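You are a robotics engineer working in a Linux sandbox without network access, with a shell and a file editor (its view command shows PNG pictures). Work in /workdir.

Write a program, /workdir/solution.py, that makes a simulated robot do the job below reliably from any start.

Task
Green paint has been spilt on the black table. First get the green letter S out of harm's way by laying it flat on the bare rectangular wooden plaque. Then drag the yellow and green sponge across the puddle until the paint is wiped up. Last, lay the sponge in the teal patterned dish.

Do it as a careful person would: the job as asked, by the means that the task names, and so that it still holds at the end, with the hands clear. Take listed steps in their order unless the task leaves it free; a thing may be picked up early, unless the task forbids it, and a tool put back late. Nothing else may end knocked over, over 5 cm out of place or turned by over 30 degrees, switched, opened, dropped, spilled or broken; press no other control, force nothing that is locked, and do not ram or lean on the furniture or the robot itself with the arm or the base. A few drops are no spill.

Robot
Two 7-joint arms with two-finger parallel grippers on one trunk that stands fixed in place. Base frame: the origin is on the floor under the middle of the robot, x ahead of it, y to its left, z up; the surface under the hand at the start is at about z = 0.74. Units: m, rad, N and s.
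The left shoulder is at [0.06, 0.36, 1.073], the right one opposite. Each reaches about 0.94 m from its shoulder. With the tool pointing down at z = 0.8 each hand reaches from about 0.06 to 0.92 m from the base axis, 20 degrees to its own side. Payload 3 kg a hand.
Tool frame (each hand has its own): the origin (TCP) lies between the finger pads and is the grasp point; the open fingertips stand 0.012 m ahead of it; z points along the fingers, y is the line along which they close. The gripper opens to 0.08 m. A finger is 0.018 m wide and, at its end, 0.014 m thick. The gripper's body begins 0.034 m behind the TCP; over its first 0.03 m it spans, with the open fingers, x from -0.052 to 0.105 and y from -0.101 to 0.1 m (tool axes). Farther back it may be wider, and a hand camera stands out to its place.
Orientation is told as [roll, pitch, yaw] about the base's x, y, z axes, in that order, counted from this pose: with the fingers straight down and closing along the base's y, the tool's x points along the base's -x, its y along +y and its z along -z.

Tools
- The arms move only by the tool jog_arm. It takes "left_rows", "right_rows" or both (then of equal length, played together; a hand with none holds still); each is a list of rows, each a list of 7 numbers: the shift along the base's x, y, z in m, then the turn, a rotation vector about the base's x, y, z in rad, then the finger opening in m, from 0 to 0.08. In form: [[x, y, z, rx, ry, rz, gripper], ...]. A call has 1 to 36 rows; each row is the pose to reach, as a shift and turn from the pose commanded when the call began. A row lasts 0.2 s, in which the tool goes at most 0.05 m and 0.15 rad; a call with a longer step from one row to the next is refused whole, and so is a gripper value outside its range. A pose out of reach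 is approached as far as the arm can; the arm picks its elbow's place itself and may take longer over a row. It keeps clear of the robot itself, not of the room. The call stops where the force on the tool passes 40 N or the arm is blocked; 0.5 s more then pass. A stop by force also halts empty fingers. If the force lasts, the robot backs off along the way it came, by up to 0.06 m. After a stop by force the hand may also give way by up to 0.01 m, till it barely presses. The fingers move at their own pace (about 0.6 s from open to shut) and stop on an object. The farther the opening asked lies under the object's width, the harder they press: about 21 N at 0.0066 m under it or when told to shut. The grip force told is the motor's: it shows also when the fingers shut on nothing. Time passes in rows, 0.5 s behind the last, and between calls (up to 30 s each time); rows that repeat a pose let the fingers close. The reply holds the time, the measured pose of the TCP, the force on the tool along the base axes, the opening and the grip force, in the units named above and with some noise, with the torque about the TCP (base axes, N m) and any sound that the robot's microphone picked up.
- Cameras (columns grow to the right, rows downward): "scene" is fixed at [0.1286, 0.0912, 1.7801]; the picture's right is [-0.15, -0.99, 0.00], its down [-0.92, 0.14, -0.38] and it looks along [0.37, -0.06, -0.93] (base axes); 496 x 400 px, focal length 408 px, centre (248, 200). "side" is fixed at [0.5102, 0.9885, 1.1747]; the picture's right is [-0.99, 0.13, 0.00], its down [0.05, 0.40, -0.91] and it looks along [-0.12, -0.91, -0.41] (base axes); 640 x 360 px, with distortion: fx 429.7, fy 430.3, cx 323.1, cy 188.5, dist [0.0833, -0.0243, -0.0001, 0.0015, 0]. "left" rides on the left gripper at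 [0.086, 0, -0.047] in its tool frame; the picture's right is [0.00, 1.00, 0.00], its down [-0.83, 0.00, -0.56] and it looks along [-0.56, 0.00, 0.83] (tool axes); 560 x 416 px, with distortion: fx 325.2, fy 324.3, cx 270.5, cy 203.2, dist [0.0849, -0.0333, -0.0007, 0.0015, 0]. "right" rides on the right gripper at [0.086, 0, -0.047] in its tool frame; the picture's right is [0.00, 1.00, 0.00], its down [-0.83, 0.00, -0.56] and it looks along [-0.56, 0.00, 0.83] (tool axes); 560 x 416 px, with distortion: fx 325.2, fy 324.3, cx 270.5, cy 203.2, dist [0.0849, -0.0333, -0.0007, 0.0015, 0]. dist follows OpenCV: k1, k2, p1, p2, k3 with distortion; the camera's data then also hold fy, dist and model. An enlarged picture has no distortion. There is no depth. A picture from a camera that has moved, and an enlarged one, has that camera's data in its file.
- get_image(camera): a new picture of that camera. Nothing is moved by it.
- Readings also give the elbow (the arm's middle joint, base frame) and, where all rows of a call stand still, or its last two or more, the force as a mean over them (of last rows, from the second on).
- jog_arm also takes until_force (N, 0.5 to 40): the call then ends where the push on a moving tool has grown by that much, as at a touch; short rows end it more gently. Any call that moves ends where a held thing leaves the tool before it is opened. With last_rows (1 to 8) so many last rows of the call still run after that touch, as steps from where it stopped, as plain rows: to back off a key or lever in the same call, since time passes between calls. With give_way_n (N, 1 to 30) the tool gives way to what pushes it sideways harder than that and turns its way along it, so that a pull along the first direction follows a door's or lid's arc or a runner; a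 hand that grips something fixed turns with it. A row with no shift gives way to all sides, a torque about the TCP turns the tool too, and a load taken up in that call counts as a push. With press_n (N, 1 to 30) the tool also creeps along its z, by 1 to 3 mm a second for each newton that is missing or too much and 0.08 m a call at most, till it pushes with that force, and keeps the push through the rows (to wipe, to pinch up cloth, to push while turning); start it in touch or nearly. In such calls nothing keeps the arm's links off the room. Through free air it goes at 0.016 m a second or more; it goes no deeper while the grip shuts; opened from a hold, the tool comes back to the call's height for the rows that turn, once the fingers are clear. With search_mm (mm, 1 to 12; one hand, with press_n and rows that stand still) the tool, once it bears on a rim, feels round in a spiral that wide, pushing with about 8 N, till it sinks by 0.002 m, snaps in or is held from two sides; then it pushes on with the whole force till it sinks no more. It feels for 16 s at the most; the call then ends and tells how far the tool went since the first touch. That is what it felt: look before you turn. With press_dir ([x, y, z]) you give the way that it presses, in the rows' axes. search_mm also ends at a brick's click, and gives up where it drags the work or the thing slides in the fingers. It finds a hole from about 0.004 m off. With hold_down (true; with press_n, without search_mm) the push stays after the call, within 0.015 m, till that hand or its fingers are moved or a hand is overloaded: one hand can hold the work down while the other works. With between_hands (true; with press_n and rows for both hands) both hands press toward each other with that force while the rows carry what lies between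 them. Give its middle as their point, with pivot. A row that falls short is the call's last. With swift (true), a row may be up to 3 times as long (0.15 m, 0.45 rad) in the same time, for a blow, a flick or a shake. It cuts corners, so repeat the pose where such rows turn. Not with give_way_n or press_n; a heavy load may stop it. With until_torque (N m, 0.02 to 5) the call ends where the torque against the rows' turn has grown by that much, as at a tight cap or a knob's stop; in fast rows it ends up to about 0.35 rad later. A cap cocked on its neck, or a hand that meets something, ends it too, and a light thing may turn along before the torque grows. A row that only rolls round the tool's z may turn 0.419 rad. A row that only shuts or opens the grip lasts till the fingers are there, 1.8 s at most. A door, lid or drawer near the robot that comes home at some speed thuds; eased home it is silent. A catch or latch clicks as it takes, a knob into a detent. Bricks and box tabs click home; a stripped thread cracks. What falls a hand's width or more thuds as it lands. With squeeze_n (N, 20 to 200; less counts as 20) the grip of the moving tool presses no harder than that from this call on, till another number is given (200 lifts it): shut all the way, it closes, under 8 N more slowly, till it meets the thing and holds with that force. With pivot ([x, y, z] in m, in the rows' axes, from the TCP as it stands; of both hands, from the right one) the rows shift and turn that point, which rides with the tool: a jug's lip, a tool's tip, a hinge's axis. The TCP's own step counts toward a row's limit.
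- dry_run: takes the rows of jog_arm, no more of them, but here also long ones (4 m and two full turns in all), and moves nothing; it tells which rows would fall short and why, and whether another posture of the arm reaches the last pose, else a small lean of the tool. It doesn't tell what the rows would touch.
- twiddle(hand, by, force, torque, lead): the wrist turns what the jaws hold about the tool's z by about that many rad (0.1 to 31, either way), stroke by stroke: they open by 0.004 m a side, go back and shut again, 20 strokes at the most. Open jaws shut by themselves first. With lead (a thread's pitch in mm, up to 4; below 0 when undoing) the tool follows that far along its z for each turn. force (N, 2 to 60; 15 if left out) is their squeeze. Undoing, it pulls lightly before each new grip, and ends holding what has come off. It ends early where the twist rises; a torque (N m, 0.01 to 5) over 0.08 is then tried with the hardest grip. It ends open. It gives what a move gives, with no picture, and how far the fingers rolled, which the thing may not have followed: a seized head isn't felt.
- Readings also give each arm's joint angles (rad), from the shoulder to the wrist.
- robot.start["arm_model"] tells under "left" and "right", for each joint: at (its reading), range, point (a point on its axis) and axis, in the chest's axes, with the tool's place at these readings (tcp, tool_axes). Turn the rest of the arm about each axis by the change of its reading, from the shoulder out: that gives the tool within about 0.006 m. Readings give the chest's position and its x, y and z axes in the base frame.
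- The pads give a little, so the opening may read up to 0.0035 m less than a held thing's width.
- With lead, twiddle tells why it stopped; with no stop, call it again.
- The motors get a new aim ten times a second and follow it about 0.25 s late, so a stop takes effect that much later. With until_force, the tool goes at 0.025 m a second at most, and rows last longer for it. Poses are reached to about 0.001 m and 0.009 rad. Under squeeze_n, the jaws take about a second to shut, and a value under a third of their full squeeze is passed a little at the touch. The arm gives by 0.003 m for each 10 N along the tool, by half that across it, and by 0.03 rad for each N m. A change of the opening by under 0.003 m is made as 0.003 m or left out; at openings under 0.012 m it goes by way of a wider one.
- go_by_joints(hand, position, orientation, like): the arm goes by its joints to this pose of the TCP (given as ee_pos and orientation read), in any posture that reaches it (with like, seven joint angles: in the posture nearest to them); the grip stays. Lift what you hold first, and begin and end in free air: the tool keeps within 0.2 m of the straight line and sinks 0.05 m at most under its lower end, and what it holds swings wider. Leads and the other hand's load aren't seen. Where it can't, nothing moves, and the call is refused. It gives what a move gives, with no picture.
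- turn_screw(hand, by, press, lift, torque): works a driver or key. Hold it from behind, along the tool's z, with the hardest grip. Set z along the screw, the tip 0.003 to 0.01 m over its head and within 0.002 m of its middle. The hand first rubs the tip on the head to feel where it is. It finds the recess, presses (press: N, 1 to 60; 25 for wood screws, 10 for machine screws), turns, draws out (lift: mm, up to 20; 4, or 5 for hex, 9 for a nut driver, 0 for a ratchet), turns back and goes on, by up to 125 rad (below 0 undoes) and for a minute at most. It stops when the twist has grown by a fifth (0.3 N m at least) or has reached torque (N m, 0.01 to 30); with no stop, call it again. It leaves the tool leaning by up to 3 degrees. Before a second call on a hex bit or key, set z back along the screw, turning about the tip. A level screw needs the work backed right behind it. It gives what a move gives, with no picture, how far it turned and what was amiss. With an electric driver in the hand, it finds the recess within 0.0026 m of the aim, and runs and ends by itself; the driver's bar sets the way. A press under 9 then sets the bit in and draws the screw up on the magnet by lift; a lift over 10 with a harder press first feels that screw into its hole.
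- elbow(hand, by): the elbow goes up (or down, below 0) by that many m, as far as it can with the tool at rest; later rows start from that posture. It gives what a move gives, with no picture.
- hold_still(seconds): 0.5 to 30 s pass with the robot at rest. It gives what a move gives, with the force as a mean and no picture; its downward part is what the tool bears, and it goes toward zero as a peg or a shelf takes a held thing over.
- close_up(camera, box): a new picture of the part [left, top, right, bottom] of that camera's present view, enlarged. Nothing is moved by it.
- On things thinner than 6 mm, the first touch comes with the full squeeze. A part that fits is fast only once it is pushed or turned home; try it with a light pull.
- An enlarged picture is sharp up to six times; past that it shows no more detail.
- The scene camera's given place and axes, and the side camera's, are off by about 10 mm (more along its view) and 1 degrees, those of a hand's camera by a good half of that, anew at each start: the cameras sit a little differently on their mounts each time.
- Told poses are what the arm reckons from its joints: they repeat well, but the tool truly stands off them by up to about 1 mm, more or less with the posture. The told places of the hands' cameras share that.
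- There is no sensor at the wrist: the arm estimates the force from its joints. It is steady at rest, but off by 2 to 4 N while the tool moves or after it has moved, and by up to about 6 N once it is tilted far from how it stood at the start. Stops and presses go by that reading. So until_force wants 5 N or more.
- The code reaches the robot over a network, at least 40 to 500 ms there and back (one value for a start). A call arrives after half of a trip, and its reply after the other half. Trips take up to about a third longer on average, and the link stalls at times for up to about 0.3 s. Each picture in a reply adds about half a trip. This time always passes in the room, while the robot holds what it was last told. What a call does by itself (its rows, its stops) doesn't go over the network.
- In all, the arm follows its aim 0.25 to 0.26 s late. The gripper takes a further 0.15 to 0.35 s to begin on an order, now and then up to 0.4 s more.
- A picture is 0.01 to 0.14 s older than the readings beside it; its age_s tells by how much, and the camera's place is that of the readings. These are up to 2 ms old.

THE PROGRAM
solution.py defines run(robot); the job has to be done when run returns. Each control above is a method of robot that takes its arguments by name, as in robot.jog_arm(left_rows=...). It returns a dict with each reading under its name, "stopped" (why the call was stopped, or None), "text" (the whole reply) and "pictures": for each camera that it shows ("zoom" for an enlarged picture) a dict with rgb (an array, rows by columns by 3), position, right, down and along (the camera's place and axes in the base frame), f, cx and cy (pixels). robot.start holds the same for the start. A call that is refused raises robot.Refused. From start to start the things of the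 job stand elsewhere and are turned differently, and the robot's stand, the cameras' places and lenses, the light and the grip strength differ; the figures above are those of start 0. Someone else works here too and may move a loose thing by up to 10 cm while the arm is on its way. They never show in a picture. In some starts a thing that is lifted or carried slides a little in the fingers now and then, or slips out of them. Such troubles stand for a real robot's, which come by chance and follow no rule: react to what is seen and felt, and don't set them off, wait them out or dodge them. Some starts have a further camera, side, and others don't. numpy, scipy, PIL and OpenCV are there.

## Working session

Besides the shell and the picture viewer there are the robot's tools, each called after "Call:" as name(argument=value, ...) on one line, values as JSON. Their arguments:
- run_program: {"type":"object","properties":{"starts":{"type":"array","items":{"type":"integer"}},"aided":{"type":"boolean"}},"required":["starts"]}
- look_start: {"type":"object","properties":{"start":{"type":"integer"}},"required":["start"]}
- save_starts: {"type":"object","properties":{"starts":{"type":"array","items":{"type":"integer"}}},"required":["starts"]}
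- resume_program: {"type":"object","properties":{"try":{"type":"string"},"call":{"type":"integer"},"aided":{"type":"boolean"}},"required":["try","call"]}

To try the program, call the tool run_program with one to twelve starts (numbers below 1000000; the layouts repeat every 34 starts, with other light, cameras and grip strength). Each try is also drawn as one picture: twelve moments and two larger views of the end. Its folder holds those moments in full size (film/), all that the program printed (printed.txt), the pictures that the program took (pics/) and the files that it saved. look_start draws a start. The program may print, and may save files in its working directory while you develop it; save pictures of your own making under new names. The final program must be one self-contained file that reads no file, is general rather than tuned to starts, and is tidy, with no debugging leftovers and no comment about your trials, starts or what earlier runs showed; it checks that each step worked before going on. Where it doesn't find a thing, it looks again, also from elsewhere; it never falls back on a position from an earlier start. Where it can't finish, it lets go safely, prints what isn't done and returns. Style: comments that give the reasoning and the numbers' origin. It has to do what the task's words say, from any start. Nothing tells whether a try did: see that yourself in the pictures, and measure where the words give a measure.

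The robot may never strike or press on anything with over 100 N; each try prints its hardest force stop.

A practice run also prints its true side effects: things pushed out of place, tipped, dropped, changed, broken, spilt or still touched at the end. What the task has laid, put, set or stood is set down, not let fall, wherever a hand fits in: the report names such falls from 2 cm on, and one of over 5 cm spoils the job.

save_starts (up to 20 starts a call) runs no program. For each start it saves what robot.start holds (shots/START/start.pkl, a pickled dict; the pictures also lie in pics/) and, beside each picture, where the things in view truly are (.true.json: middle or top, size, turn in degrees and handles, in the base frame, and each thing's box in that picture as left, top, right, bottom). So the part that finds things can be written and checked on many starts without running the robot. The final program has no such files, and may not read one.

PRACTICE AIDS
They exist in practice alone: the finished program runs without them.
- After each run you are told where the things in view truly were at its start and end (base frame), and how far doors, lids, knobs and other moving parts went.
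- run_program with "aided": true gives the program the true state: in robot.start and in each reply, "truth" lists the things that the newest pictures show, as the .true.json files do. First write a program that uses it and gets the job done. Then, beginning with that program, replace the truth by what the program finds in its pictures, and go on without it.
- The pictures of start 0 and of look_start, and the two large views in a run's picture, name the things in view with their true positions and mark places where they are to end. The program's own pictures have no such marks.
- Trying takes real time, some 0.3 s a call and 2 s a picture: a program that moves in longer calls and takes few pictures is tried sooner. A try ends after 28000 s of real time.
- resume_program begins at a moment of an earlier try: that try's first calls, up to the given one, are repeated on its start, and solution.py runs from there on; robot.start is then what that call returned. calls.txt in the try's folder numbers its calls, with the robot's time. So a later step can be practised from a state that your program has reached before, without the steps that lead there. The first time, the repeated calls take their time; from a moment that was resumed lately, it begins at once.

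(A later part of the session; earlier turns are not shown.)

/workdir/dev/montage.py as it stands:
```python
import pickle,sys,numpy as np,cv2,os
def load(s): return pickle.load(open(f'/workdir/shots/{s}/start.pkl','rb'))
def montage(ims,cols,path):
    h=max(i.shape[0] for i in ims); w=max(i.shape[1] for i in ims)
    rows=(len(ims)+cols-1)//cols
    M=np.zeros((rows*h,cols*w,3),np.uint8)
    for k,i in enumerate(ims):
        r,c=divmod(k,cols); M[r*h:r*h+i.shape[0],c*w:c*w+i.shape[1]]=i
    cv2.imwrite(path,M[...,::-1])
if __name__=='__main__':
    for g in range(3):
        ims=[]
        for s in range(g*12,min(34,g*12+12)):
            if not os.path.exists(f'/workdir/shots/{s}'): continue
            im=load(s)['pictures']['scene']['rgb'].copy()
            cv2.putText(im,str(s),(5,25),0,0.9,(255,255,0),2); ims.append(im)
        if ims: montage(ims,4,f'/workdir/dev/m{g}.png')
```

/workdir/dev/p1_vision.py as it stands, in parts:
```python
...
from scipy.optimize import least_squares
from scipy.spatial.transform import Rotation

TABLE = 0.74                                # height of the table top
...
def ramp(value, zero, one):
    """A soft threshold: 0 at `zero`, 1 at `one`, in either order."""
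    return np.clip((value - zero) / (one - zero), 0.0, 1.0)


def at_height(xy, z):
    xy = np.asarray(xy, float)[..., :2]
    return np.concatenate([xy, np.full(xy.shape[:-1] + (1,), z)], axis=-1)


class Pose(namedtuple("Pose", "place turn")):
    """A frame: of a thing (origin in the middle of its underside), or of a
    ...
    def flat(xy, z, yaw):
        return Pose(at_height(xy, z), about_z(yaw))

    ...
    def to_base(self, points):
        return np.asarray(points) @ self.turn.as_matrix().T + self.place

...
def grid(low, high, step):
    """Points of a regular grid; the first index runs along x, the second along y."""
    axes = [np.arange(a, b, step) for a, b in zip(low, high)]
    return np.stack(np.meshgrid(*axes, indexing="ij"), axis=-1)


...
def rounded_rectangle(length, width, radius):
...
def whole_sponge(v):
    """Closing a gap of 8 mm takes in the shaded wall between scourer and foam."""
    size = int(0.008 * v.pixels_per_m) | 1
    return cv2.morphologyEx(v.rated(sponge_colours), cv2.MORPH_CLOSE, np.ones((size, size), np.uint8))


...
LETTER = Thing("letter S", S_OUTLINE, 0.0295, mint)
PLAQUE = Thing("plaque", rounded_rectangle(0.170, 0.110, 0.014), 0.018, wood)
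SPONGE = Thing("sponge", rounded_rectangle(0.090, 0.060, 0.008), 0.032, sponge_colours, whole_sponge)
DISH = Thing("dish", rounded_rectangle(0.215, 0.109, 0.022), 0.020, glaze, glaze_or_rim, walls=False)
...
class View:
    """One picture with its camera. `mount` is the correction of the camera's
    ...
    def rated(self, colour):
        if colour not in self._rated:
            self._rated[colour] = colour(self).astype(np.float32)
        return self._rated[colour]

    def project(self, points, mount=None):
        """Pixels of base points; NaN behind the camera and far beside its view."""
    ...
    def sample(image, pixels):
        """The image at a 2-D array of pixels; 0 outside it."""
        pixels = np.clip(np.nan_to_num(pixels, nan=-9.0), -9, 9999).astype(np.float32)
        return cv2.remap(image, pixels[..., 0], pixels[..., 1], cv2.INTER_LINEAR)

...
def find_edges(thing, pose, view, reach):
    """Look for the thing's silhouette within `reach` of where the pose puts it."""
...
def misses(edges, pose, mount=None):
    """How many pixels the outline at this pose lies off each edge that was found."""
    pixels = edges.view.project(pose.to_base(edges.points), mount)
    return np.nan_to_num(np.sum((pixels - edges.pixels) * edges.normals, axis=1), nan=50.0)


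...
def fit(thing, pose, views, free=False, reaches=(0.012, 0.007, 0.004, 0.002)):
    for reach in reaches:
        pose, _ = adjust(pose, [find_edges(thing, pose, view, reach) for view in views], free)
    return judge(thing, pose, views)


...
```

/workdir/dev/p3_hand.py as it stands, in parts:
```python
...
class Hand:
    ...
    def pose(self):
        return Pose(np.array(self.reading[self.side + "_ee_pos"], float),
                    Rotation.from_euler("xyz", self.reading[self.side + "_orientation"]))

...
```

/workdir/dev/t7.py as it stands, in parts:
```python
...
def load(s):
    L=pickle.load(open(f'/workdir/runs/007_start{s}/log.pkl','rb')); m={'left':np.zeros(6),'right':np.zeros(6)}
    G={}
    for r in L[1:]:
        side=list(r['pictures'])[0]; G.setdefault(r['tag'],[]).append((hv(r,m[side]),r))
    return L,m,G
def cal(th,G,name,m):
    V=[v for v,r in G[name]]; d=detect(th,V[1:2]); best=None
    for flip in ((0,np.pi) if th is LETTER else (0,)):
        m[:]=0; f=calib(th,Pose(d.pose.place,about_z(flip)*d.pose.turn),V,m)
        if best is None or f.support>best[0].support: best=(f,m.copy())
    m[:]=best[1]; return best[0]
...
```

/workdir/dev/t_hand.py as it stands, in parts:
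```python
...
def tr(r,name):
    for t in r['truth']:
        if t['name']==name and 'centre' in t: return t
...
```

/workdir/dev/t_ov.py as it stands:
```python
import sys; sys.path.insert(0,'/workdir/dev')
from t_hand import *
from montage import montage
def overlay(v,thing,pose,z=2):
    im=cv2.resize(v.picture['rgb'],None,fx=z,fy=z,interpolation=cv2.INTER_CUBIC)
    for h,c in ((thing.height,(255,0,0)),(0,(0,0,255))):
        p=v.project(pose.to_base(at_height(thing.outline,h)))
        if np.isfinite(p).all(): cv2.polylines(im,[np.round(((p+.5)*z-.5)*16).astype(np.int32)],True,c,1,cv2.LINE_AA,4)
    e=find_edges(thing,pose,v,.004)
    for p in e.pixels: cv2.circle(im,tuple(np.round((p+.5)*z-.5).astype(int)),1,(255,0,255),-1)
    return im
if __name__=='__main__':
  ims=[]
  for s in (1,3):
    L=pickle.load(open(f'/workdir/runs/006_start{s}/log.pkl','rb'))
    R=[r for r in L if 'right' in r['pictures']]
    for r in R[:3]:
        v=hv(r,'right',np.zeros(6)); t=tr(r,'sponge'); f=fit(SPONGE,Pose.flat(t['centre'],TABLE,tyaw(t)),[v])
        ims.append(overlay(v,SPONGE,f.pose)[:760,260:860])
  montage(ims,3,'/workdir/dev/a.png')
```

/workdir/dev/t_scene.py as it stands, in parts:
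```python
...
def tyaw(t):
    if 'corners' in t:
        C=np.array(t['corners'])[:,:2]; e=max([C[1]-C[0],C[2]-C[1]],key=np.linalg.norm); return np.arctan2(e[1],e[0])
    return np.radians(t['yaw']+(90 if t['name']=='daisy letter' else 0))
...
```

```bash
cd /workdir && ls runs runs/007_start20; [ -d runs/007_start20/008_start20 ] && mv runs/007_start20/008_start20/log.pkl runs/007_start20/; cat > dev/t_dims.py <<'EOF'
from t7 import *
from t_ov import overlay
from montage import montage
data=[]; ims=[]
for s in S:
    L,m,G=load(s)
    cal(DISH,G,'patterned dish',m['right'])
    t=tr(G['sponge'][0][1],'sponge'); V=[v for v,r in G['sponge']+G['hover']]
    f=fit(SPONGE,Pose.flat(t['centre'],TABLE,tyaw(t)),V)
    o=[]
    for v in V:
        e=find_edges(SPONGE,f.pose,v,.004); mm=-misses(e,f.pose)*np.linalg.norm(f.pose.to_base(e.points)-v.picture['position'],axis=1)/v.picture['f']*1000
        foot=e.points[:,2]<.01; ends=np.abs(e.points[:,0])>.044
        o.append('%4.1f %4.1f %4.1f'%(np.median(mm[foot]),np.median(mm[~foot&ends]) if (~foot&ends).any() else np.nan,np.median(mm[~foot&~ends])))
    print(s,np.round(m['right'][5]*1000,1),' | '.join(o))
    if s in (8,10): ims+=[overlay(v,SPONGE,f.pose)[:760,260:860] for v in V[2:]]
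montage(ims,3,'/workdir/dev/a.png')
EOF
cd dev && python t_dims.py
```

```text
runs:
003_start0
004_start0
005_start0
006_start1
006_start10
006_start11
006_start12
006_start2
006_start3
006_start4
006_start5
006_start6
006_start7
006_start8
006_start9
007_start1
007_start10
007_start13
007_start19
007_start20
007_start29
007_start3
007_start6
007_start8

runs/007_start20:
008_start20
film
film.png
pics
printed.txt
solution.py
1 -3.7  2.0  2.7  2.3 |  1.6  2.7  2.9 |  0.5  2.2  2.3 |  0.1  2.7  2.0 |  0.1  2.4  1.7
3 8.3  0.5  2.7  2.9 |  1.5  2.8  2.9 |  2.1  2.7  2.1 |  0.3  3.5  2.5 | -0.1  3.1  2.4
6 13.8  3.0  2.6  2.4 |  1.3  2.4  2.3 |  0.5  1.7  1.9 |  0.4  1.1  1.3 | -0.2  nan  1.3
8 3.1  2.1  2.7  2.6 |  2.2  2.5  2.3 |  1.6  2.5  2.1 |  0.0  3.0  2.1 | -0.0 -2.5  1.3
10 0.6  1.4  2.7  3.1 |  2.7  2.2  2.5 |  1.6  1.8  1.7 |  0.4  3.1  2.3 | -0.3 -2.8  2.0
13 14.2  2.5  2.4  1.9 |  1.3  2.7  2.8 |  2.0  3.6  2.4 |  0.5  3.6  1.0 | -0.2  nan  0.1
19 1.9  0.7  1.8  2.6 |  0.9  1.6  2.3 |  0.5  1.6  2.0 |  0.1  1.6  1.5 |  0.0 -4.4  1.0
20 2.4  2.0  1.4  2.6 |  0.5  1.6  2.7 |  0.7  4.2  2.5 | -0.1  1.9  1.5 | -0.5  nan  1.1
29 2.7  1.2  2.8  2.1 |  2.2  2.6  2.1 |  1.7  1.8  0.9 |  0.3  1.6  1.6 | -0.1 -5.2  0.8
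```

View /workdir/dev/a.png

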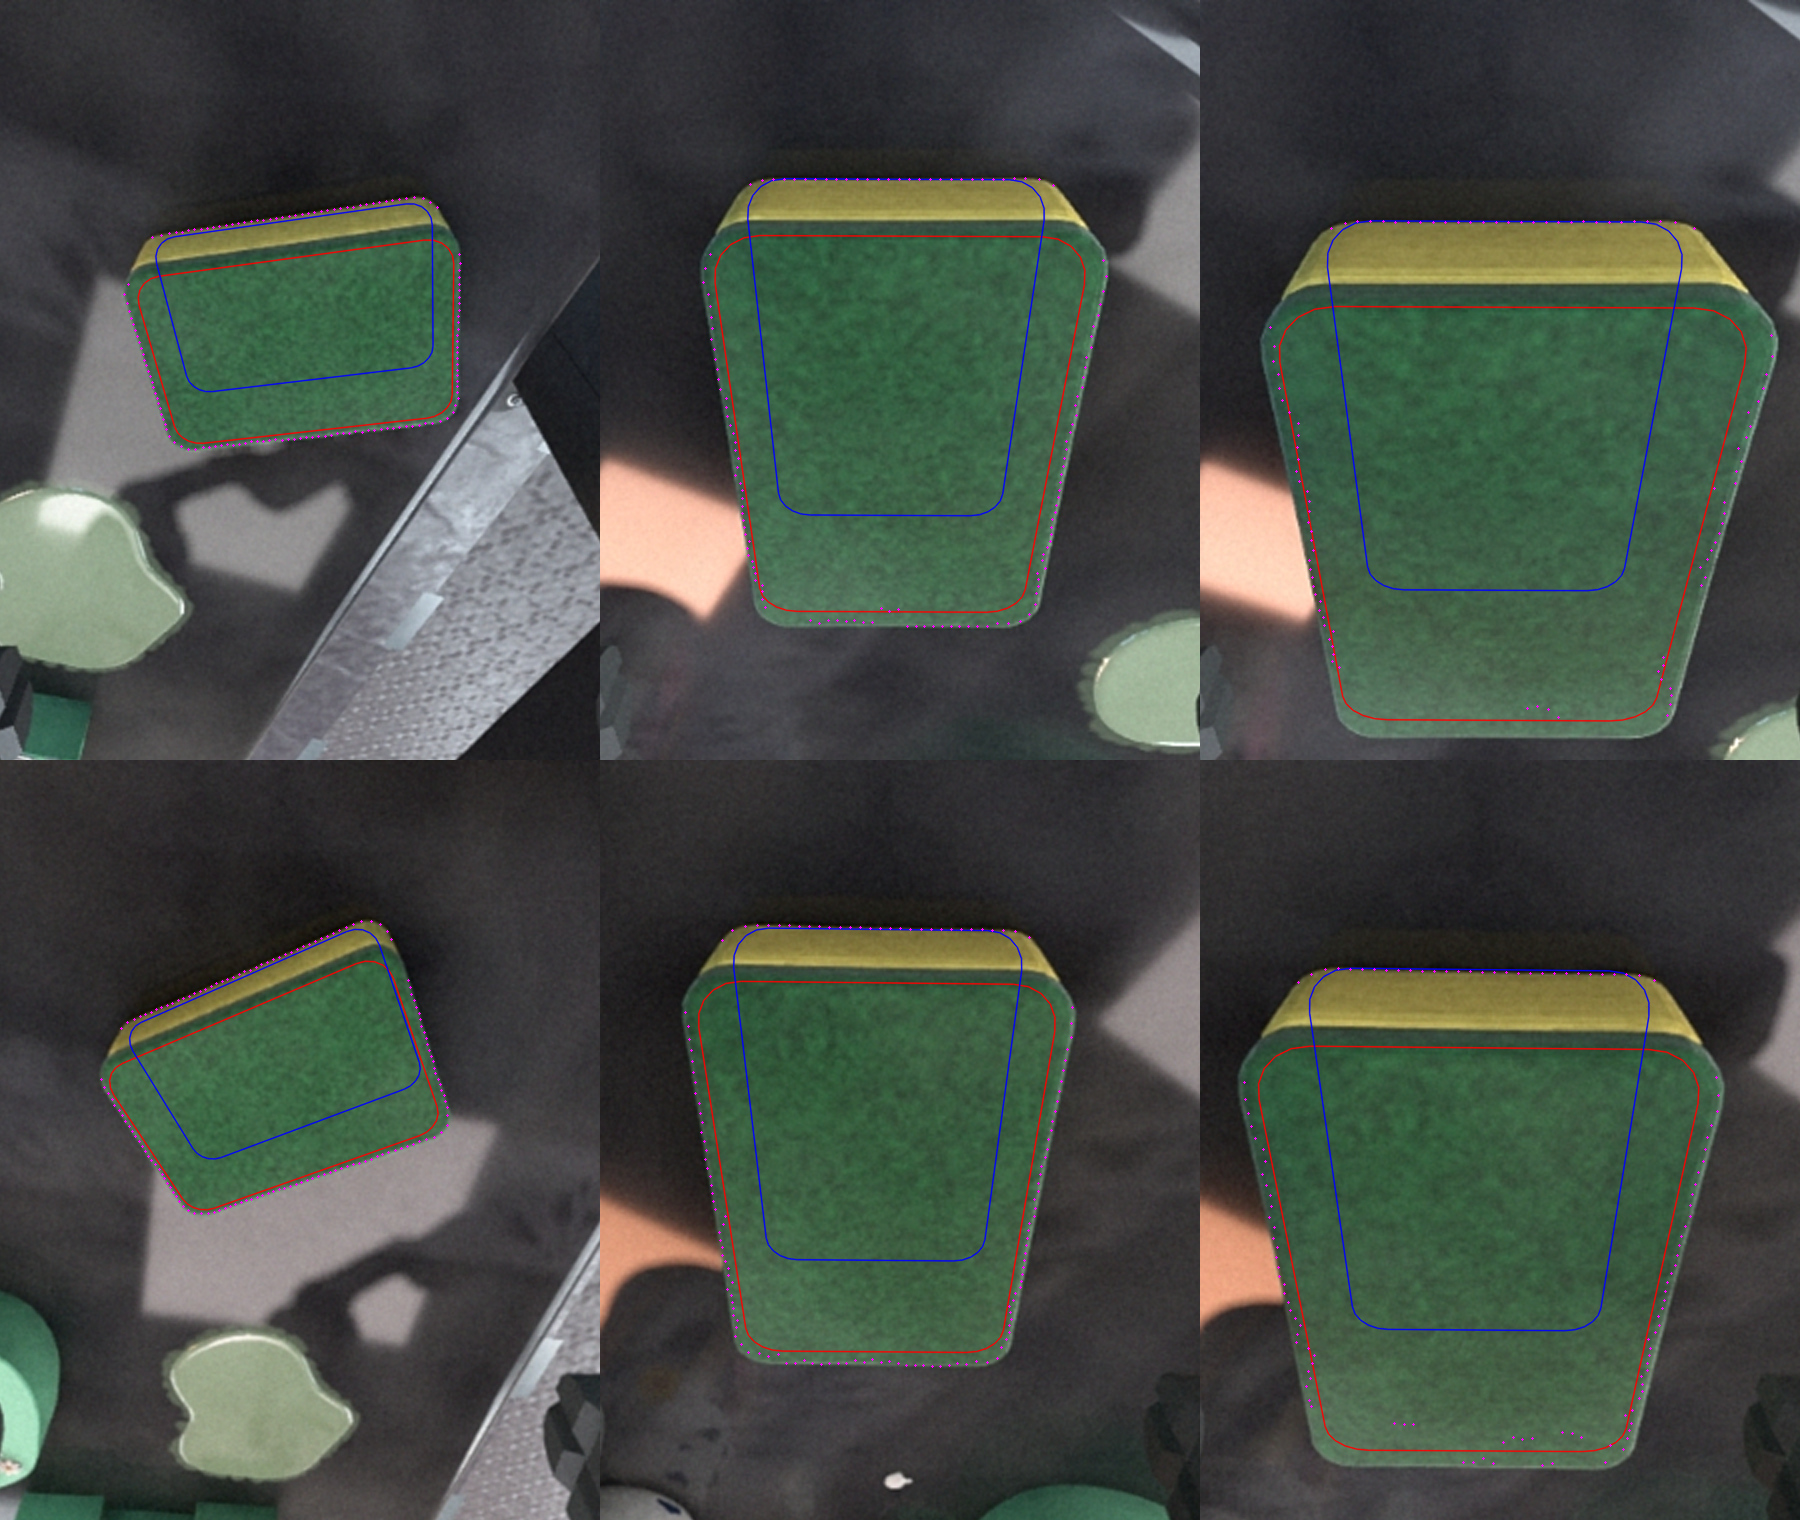

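```bash
cd /workdir && python - <<'EOF'
s=open('dev/p1_vision.py').read()
s=s.replace("rounded_rectangle(0.090, 0.060, 0.008), 0.032","rounded_rectangle(0.093, 0.0635, 0.009), 0.033")
s=s.replace('''    """Closing a gap of 8 mm takes in the shaded wall between scourer and foam."""
    size = int(0.008 * v.pixels_per_m) | 1
    return cv2.morphologyEx(v.rated(sponge_colours), cv2.MORPH_CLOSE, np.ones((size, size), np.uint8))
''','''    """Takes in scourer paled by glare and, by closing gaps of 8 mm, its shaded wall."""
    rating = np.maximum(v.rated(sponge_colours), ramp(v.green, 0.08, 0.22) * ramp(v.bright / v.dark, 2.4, 1.8))
    size = int(0.008 * v.pixels_per_m) | 1
    return cv2.morphologyEx(rating, cv2.MORPH_CLOSE, np.ones((size, size), np.uint8))
''')
open('dev/p1_vision.py','w').write(s)
EOF
cd dev && python t_dims.py && python t7.py | grep -v "dish det"
cat > p2_maps.py <<'EOF'


# -------------------------------------------------------------------- maps

def standing_points(views, middle):
    """Points of whatever stands on the table, from three views by stereo.

    Each line of sight of the first view is tried at many heights, and the one
    at which the other two views show the same pattern is taken. Mirror images
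    in the glossy top and the floor come out below it and are dropped."""
    eye = np.asarray(views[0].picture["position"], float)
    feet = at_height(grid(middle[:2] - 0.42, middle[:2] + 0.42, 0.002), TABLE)
    greys = [cv2.GaussianBlur(np.log(v.bright + 12), (0, 0), 0.6) for v in views]

    def mean(image):
        return cv2.blur(image, (7, 7))

    def pattern(index, points):
        pixels = views[index].project(points)
        grey = View.sample(greys[index], pixels)
        level = mean(grey)
        spread = np.sqrt(np.maximum(mean(grey * grey) - level * level, 1e-6))
        return grey, level, spread, mean(View.sample(views[index].usable, pixels)) > 0.999

    grey, level, spread, seen = pattern(0, feet)
    best, best_share = np.zeros((2,) + grey.shape, np.float32)
    # Even steps in inverse distance, of about a pixel each, from deep under the top to 0.25 over it.
    for share in 1 / np.arange(0.4, 1 / (1 - 0.25 / (eye[2] - TABLE)), 0.014):
        likeness = np.ones_like(grey)
        for index in (1, 2):
            other, other_level, other_spread, other_seen = pattern(index, eye + share * (feet - eye))
            likeness = np.minimum(likeness, other_seen * (mean(grey * other) - level * other_level)
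                                  / (spread * other_spread))
        best_share[likeness > best] = share
        best = np.maximum(best, likeness)
    points = eye + best_share[..., None] * (feet - eye)
    # Grain and the table's own mottling have a spread of under 0.05.
    points = points[seen & (best > 0.85) & (spread > 0.06) & (points[..., 2] > TABLE + 0.012)]
    # Chance matches lie scattered; a surface has many neighbours.
    tree = cKDTree(points)
    points = points[tree.query_ball_point(points, 0.008, return_length=True) >= 12]
    return np.unique(np.round(points / 0.003), axis=0) * 0.003
EOF
sed -i 's/^from scipy.spatial.transform import Rotation/from scipy.spatial import cKDTree\nfrom scipy.spatial.transform import Rotation/' p1_vision.py
cat > t_rel.py <<'EOF'
from t7 import *
from montage import montage
exec(open('/workdir/dev/p2_maps.py').read())
def draw(V,c,P,half=.3,res=.0014):
    pts=at_height(grid(c[:2]-half,c[:2]+half,res),TABLE)
    im=View.sample(V.picture['rgb'],V.project(pts)).copy()//2+20
    col=cv2.applyColorMap(np.arange(256,dtype=np.uint8)[None],cv2.COLORMAP_TURBO)[0][:,::-1]
    for p in P[np.argsort(P[:,2])]:
        i,j=((p[:2]-c[:2]+half)/res).astype(int)
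        cv2.circle(im,(int(j),int(i)),1,tuple(int(x) for x in col[int(np.clip(30+(p[2]-TABLE)/.2*225,0,255))]),-1)
    return np.ascontiguousarray(im[::-1,::-1])
if __name__=='__main__':
  ims=[]
  for s in map(int,sys.argv[1:]):
    L,m,G=load(s); cal(LETTER,G,'daisy letter',m['left']); cal(DISH,G,'patterned dish',m['right'])
    I=np.array(tr(L[0],'stencilled serif letter')['centre'])+[-.045,-.125,0]; D=np.array(tr(G['patterned dish'][0][1],'patterned dish')['centre'])
    for tag,c in (('pudL',I),('pudyaw',I),('dishL',D+[.08,0,0])):
        V=[v for v,r in G[tag]]
        if tag=='pudyaw': V=[V[1],V[0],V[2]]
        t0=time.time(); P=standing_points(V,c); print(s,tag,len(P),'%.1f'%(time.time()-t0)); ims.append(draw(V[0],c,P))
  montage(ims,3,'/workdir/dev/a.png')
EOF
python t_rel.py 1 10 20
```

```text
1 -3.7  0.6  0.1  0.3 |  0.1  0.2  1.1 | -1.4  0.5  0.4 | -0.3  0.4  0.6 | -0.3  0.1  0.3
3 8.3 -1.4  1.2  0.9 |  0.2  0.3  1.0 |  0.9 -0.0  0.2 | -0.2  0.8  0.5 | -0.4  0.1  0.5
6 13.8  0.6  0.2  1.2 | -1.2 -0.1  1.0 | -2.2  0.2  0.5 | -0.5 -0.2 -0.1 | -1.0 -0.6 -0.5
8 3.1  0.4  0.1  0.9 |  0.9 -0.2  0.1 |  0.0  0.9 -0.3 | -0.2  0.9  1.1 | -0.2  1.1  0.3
10 0.6 -0.0  0.2  0.9 |  1.1 -0.2  0.8 | -0.5 -0.7 -0.2 | -0.1  0.8  0.8 | -0.8  1.2  0.6
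13 14.2 -0.1 -0.2  0.7 | -1.8  1.8  1.5 | -0.6  2.8  1.0 | -0.2  1.4  1.3 | -0.9  2.1  0.3
19 1.9 -1.0  0.9  0.8 | -0.9 -0.8  0.5 | -0.3 -0.2  0.4 | -0.6 -0.4 -0.2 | -0.7 -1.1 -0.6
20 2.4 -0.2 -0.7  1.2 | -1.7 -0.3  1.3 | -1.7  3.2  1.0 | -1.1  0.6  0.4 | -1.4  0.5  0.4
29 2.7  1.0  0.4  0.2 |  0.6  0.3  0.2 | -0.1  0.1 -1.2 | -0.6 -0.6 -0.1 | -0.9 -0.8 -0.5
1 S (  0.6  -0.2 a= 0.1 s=0.82 e=2.34) [ 1.9  1.9  0.7 -2.1  0.2  7.4]
   dish (  0.8   0.2 a=-0.0 s=0.98 e=2.94) [-3.8  5.1 -1.5  2.9 10.4 -3.7]
   sponge (  1.4   0.1 a= 0.4 s=0.99 e=0.99) (  1.3   0.5 a= 0.5 s=0.97 e=0.97) (  0.2   0.3 a= 0.1 s=0.96 e=0.96)
   hover (  2.3   0.2 a= 0.2 s=0.96 e=0.96) (  2.1   0.3 a= 0.2 s=0.96 e=0.96) free z 0.7416 tilt 0.6
3 S (  0.4   0.1 a= 0.3 s=0.82 e=2.36) [-1.6  3.   0.1 -4.   0.6 11.3]
   dish (  0.4   0.7 a=-0.3 s=0.91 e=2.74) [-1.1  0.5  5.7  0.4  3.   8.3]
   sponge (  0.6   1.1 a= 0.2 s=0.99 e=0.99) ( -0.1   1.5 a= 0.2 s=0.99 e=0.99) ( -0.4   0.9 a= 0.3 s=0.96 e=0.96)
   hover ( -0.9   1.9 a= 0.1 s=0.94 e=0.94) ( -1.2   1.9 a=-0.2 s=0.67 e=0.61) free z 0.7416 tilt 0.5
6 S (  0.2   0.1 a= 0.7 s=0.80 e=2.27) [-7.9  5.5 -3.   3.6 -2.9  3.2]
   dish (  0.8  -0.4 a=-0.1 s=0.93 e=2.79) [ 3.5 -0.3 -0.4  6.   1.8 13.8]
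   sponge (  1.6  -1.1 a= 0.1 s=0.99 e=0.99) (  0.8  -0.1 a= 0.0 s=0.99 e=0.99) (  1.3   0.1 a= 0.1 s=0.99 e=0.99)
   hover (  1.6  -1.6 a=-0.2 s=0.96 e=0.96) (  2.0  -1.8 a=-0.2 s=0.97 e=0.81) free z 0.7405 tilt 1.6
8 S (  1.0   0.4 a= 0.5 s=0.82 e=2.36) [ 5.8  2.2  2.   0.4  0.5 -3.9]
   dish ( -2.1  -0.9 a=-0.1 s=0.95 e=2.85) [-0.2  1.9 -3.8 -4.7  1.9  3.1]
   sponge ( -1.3  -0.8 a= 0.1 s=0.99 e=0.99) ( -1.6  -1.2 a= 0.3 s=0.99 e=0.99) ( -1.8  -0.8 a=-0.1 s=0.96 e=0.96)
   hover ( -1.2   0.2 a= 0.2 s=0.91 e=0.91) ( -1.0   0.0 a=-0.2 s=0.71 e=0.64) free z 0.7410 tilt 0.4
10 S (  0.0   0.1 a= 0.8 s=0.83 e=2.39) [-0.1  5.4  2.  -4.4  1.9  8.9]
   dish ( -1.1  -0.4 a=-0.1 s=0.96 e=2.89) [-4.8  2.8 -0.7  1.7  6.4  0.6]
   sponge ( -0.2  -0.3 a=-0.7 s=0.99 e=0.99) ( -0.6   0.0 a=-0.9 s=0.98 e=0.98) ( -2.3  -0.7 a=-1.0 s=0.95 e=0.95)
   hover (  0.0   0.8 a=-0.9 s=0.93 e=0.93) (  0.7   1.0 a=-1.2 s=0.90 e=0.90) free z 0.7417 tilt 3.1
13 S ( -0.6  -0.4 a= 0.2 s=0.81 e=2.31) [-4.4 -0.8 -1.6 -1.6 -0.6 13.5]
   dish (  1.9   0.9 a= 0.0 s=0.94 e=2.81) [-3.6  3.  -4.3  3.   2.6 14.2]
   sponge (  2.0   0.4 a=-0.1 s=0.99 e=0.99) (  2.6   1.5 a= 0.1 s=0.97 e=0.97) (  1.1   1.2 a= 0.1 s=0.95 e=0.95)
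   hover (  2.5  -1.4 a=-0.1 s=0.82 e=0.82) (  3.3  -1.1 a= 0.2 s=0.50 e=0.41) free z 0.7423 tilt 0.7
19 S (  0.6   0.8 a= 0.0 s=0.81 e=2.33) [ 1.5 -0.6  1.1  3.5  0.   0.9]
   dish ( -1.1  -0.2 a=-0.1 s=0.93 e=2.79) [15.1 -0.4 -2.7  3.8  3.3  1.9]
   sponge ( -0.1  -0.2 a=-0.4 s=0.99 e=0.99) (  0.3  -1.1 a=-0.4 s=1.00 e=1.00) ( -1.3  -1.1 a=-0.5 s=0.97 e=0.97)
   hover ( -1.3  -0.9 a=-0.5 s=0.97 e=0.97) ( -1.0  -0.6 a=-0.9 s=0.84 e=0.78) free z 0.7406 tilt 3.0
20 S (  0.1  -0.0 a= 0.4 s=0.85 e=2.43) [-7.1  6.7  0.7 -0.7 -0.6 -2. ]
   dish ( -1.5   1.1 a= 0.5 s=1.00 e=2.99) [ 1.  -2.8  2.   0.3  0.4  2.4]
   sponge ( -0.1   0.5 a= 0.2 s=0.99 e=0.99) ( -0.3   1.4 a= 0.3 s=0.97 e=0.97) ( -1.5   1.7 a= 0.3 s=0.98 e=0.98)
   hover (  1.4  -1.3 a= 0.3 s=0.96 e=0.96) (  1.5  -1.7 a= 0.5 s=0.96 e=0.94) free z 0.7420 tilt 1.7
29 S (  1.5   1.2 a= 0.1 s=0.83 e=2.40) [ 1.6 -3.5 -6.4  8.   2.  15.2]
   dish ( -1.0  -0.2 a=-0.7 s=0.97 e=2.92) [ 1.8 12.3  2.   3.8 10.2  2.7]
   sponge ( -0.6   0.8 a=-0.7 s=1.00 e=1.00) ( -0.7   0.0 a=-0.5 s=0.99 e=0.99) ( -1.1  -0.4 a=-1.0 s=0.99 e=0.99)
   hover ( -0.7   0.5 a=-0.6 s=0.98 e=0.98) ( -0.2   0.2 a=-1.1 s=0.98 e=0.89) free z 0.7398 tilt 1.8Traceback (most recent call last):
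  File "/workdir/dev/t_rel.py", line 16, in <module>
    I=np.array(tr(L[0],'stencilled serif letter')['centre'])+[-.045,-.125,0]; D=np.array(tr(G['patterned dish'][0][1],'patterned dish')['centre'])
               ~~~~~~~~~~~~~~~~~~~~~~~~~~~~~~~~~~^^^^^^^^^^
TypeError: 'NoneType' object is not subscriptable
```

View /workdir/dev/a.png

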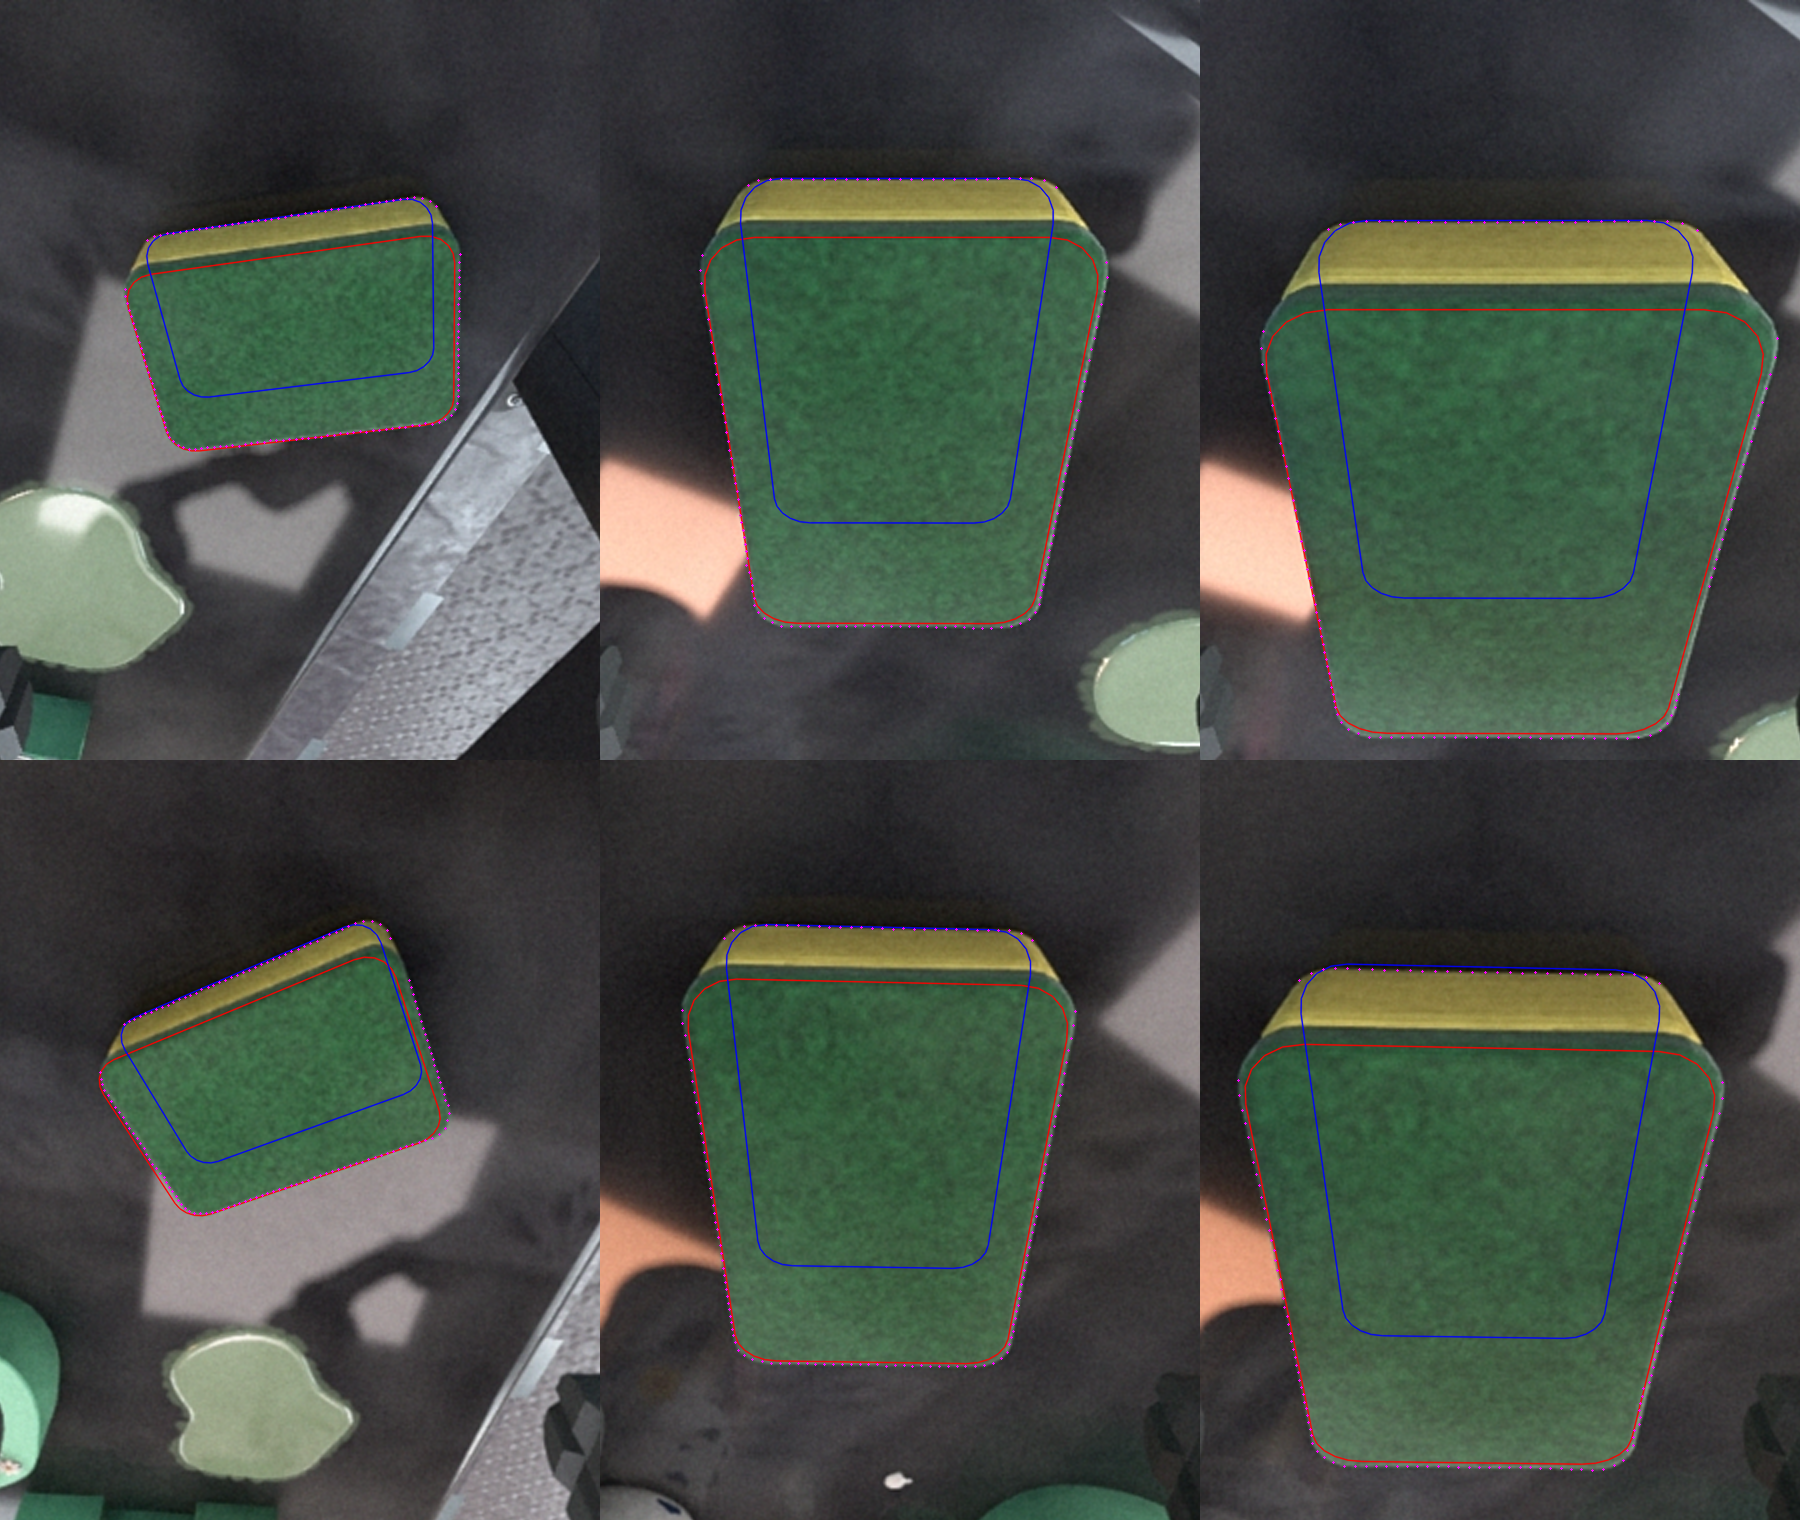

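```bash
cd /workdir/dev && sed -i "s/tr(L\[0\],'stencilled serif letter')/next(t for t in (tr(r,'stencilled serif letter') for r in L) if t)/" t_rel.py && python t_rel.py 1 10 20
```

```text
1 pudL 4651 5.4
1 pudyaw 3016 6.2
1 dishL 5004 2.7
10 pudL 5206 5.3
10 pudyaw 2737 6.2
10 dishL 5858 2.7
20 pudL 5519 5.2
20 pudyaw 3311 6.3
20 dishL 5828 3.0
```

View /workdir/dev/a.png

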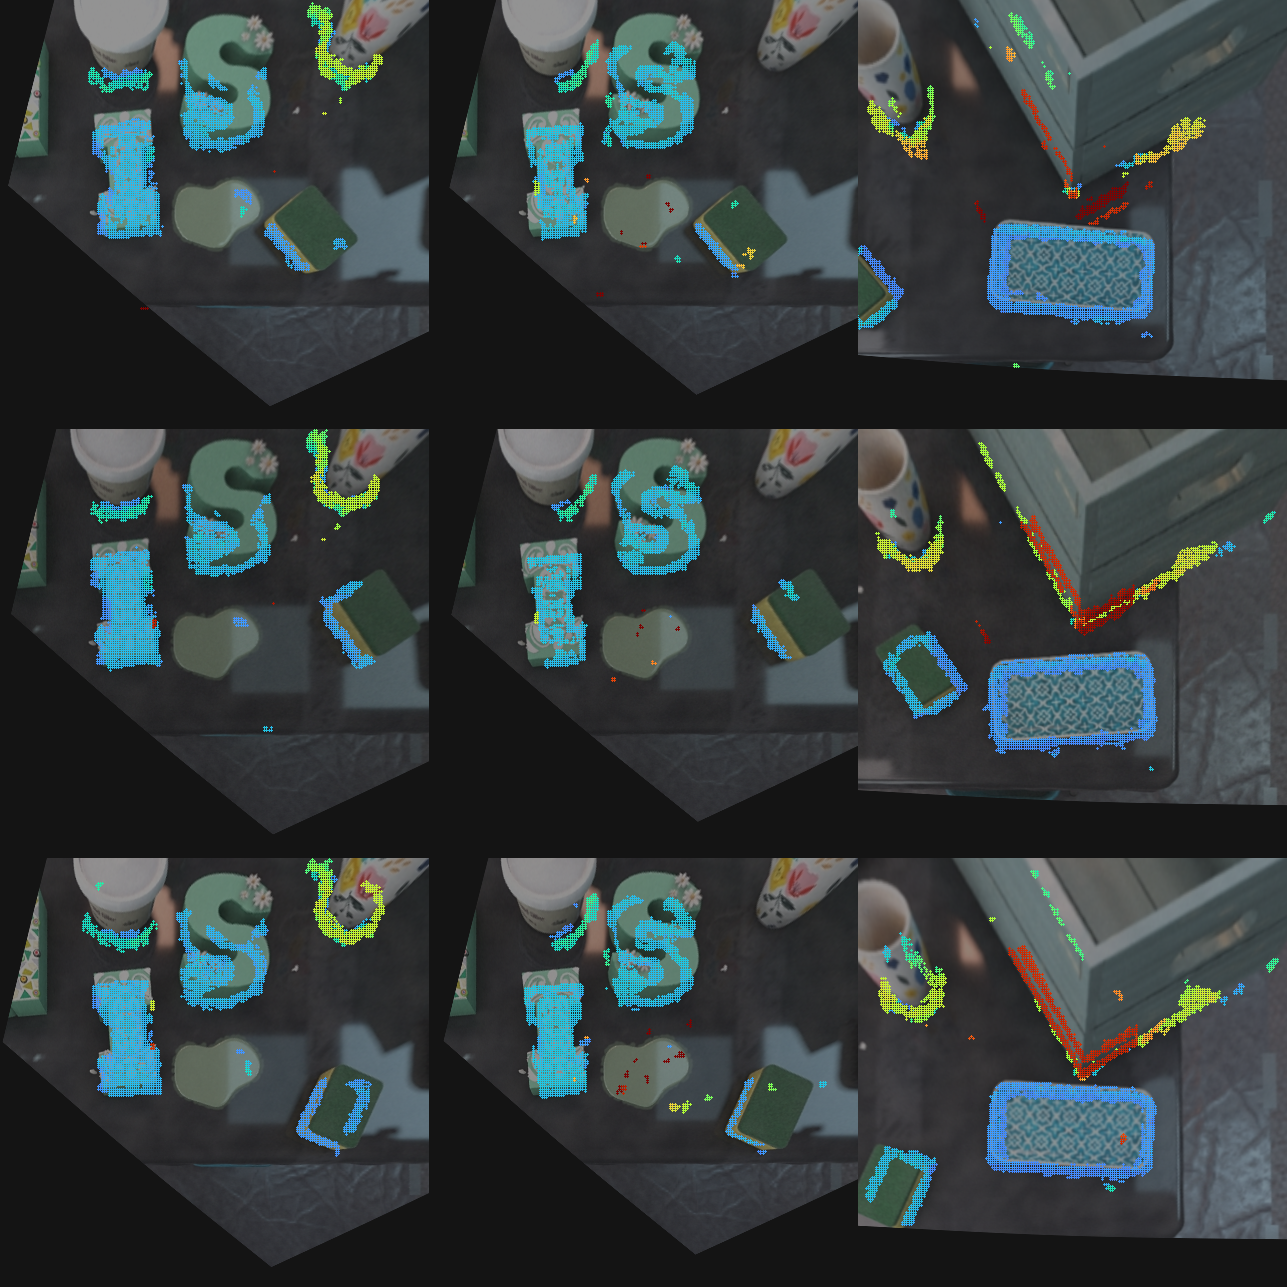

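```bash
cd /workdir/dev && cat > p2_maps.py <<'EOF'


# -------------------------------------------------------------------- maps

CELL = 0.002   # grid step of the maps


def table_around(middle, half):
    return at_height(grid(middle[:2] - half, middle[:2] + half, CELL), TABLE)


def standing_points(views, middle):
    """Points of whatever stands on the table, from three views taken at one height.

    Laid onto the table's plane, the views differ by a mere shift, which grows
    with the height of what is seen. For each spot the shift is sought at which
    all three show the same pattern. Mirror images in the glossy top, and the
    floor, come out below the table and are dropped."""
    feet = table_around(middle, 0.45)
    eyes = [np.asarray(view.picture["position"], float) for view in views]
    drop = eyes[0][2] - TABLE

    def mean(image):
        return cv2.blur(image, (7, 7))

    def shifted(image, by):
        matrix = np.float32([[1, 0, -by[1] / CELL], [0, 1, -by[0] / CELL]])
        return cv2.warpAffine(image, matrix, image.shape[::-1])

    layers = []   # of each view: its greys, their local mean, and 1 / their local spread
    for view in views:
        pixels = view.project(feet)
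        grey = view.sample(cv2.GaussianBlur(np.log(view.bright + 12), (0, 0), 0.6), pixels)
        spread = np.sqrt(np.maximum(mean(grey * grey) - mean(grey) ** 2, 1e-6))
        # Grain and the table's own mottling have a spread of under 0.05.
        telling = (mean(view.sample(view.usable, pixels)) > 0.999) & (spread > 0.05)
        layers.append((grey, mean(grey), telling / spread))

    clouds = []
    for own, (grey, level, gain) in enumerate(layers):
        best, best_nearness = np.zeros((2,) + grey.shape, np.float32)
        # Nearness is 1 on the table; it runs from deep under it to 0.22 over it.
        for nearness in np.arange(0.4, drop / (drop - 0.22), 0.012):
            likeness = np.ones_like(grey)
            for other in {0, 1, 2} - {own}:
                grey2, level2, gain2 = (shifted(layer, (eyes[other] - eyes[own]) * (1 - nearness))
                                        for layer in layers[other])
                likeness = np.minimum(likeness, (mean(grey * grey2) - level * level2) * gain * gain2)
            best_nearness[likeness > best] = nearness
            best = np.maximum(best, likeness)
        matched = best > 0.85
        points = eyes[own] + (feet[matched] - eyes[own]) / best_nearness[matched, None]
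        clouds.append(points[points[:, 2] > TABLE + 0.012])

    # Chance matches are not found from every view, and lie in small scattered groups.
    points = clouds[0]
    for cloud in clouds[1:]:
        points = points[cKDTree(cloud).query(points)[0] < 0.004]
    points = np.unique(np.round(points / 0.003), axis=0) * 0.003
    return points[cKDTree(points).query_ball_point(points, 0.012, return_length=True) >= 16]
EOF
python - <<'EOF'
s=open('t_rel.py').read()
s=s.replace("(('pudL',I),('pudyaw',I),('dishL',D+[.08,0,0]))","(('pudL',I),('dishL',D+[.08,0,0]))").replace("montage(ims,3,","montage(ims,4,")
open('t_rel.py','w').write(s)
EOF
python t_rel.py 1 10 20 3 6 29
```

```text
1 pudL 4562 2.4
1 dishL 4677 1.6
10 pudL 4886 2.5
10 dishL 4019 1.6
20 pudL 5044 2.4
20 dishL 4705 1.6
3 pudL 4716 2.4
3 dishL 3891 1.6
6 pudL 4905 2.5
6 dishL 4424 1.6
29 pudL 4865 2.5
29 dishL 3709 1.7
```

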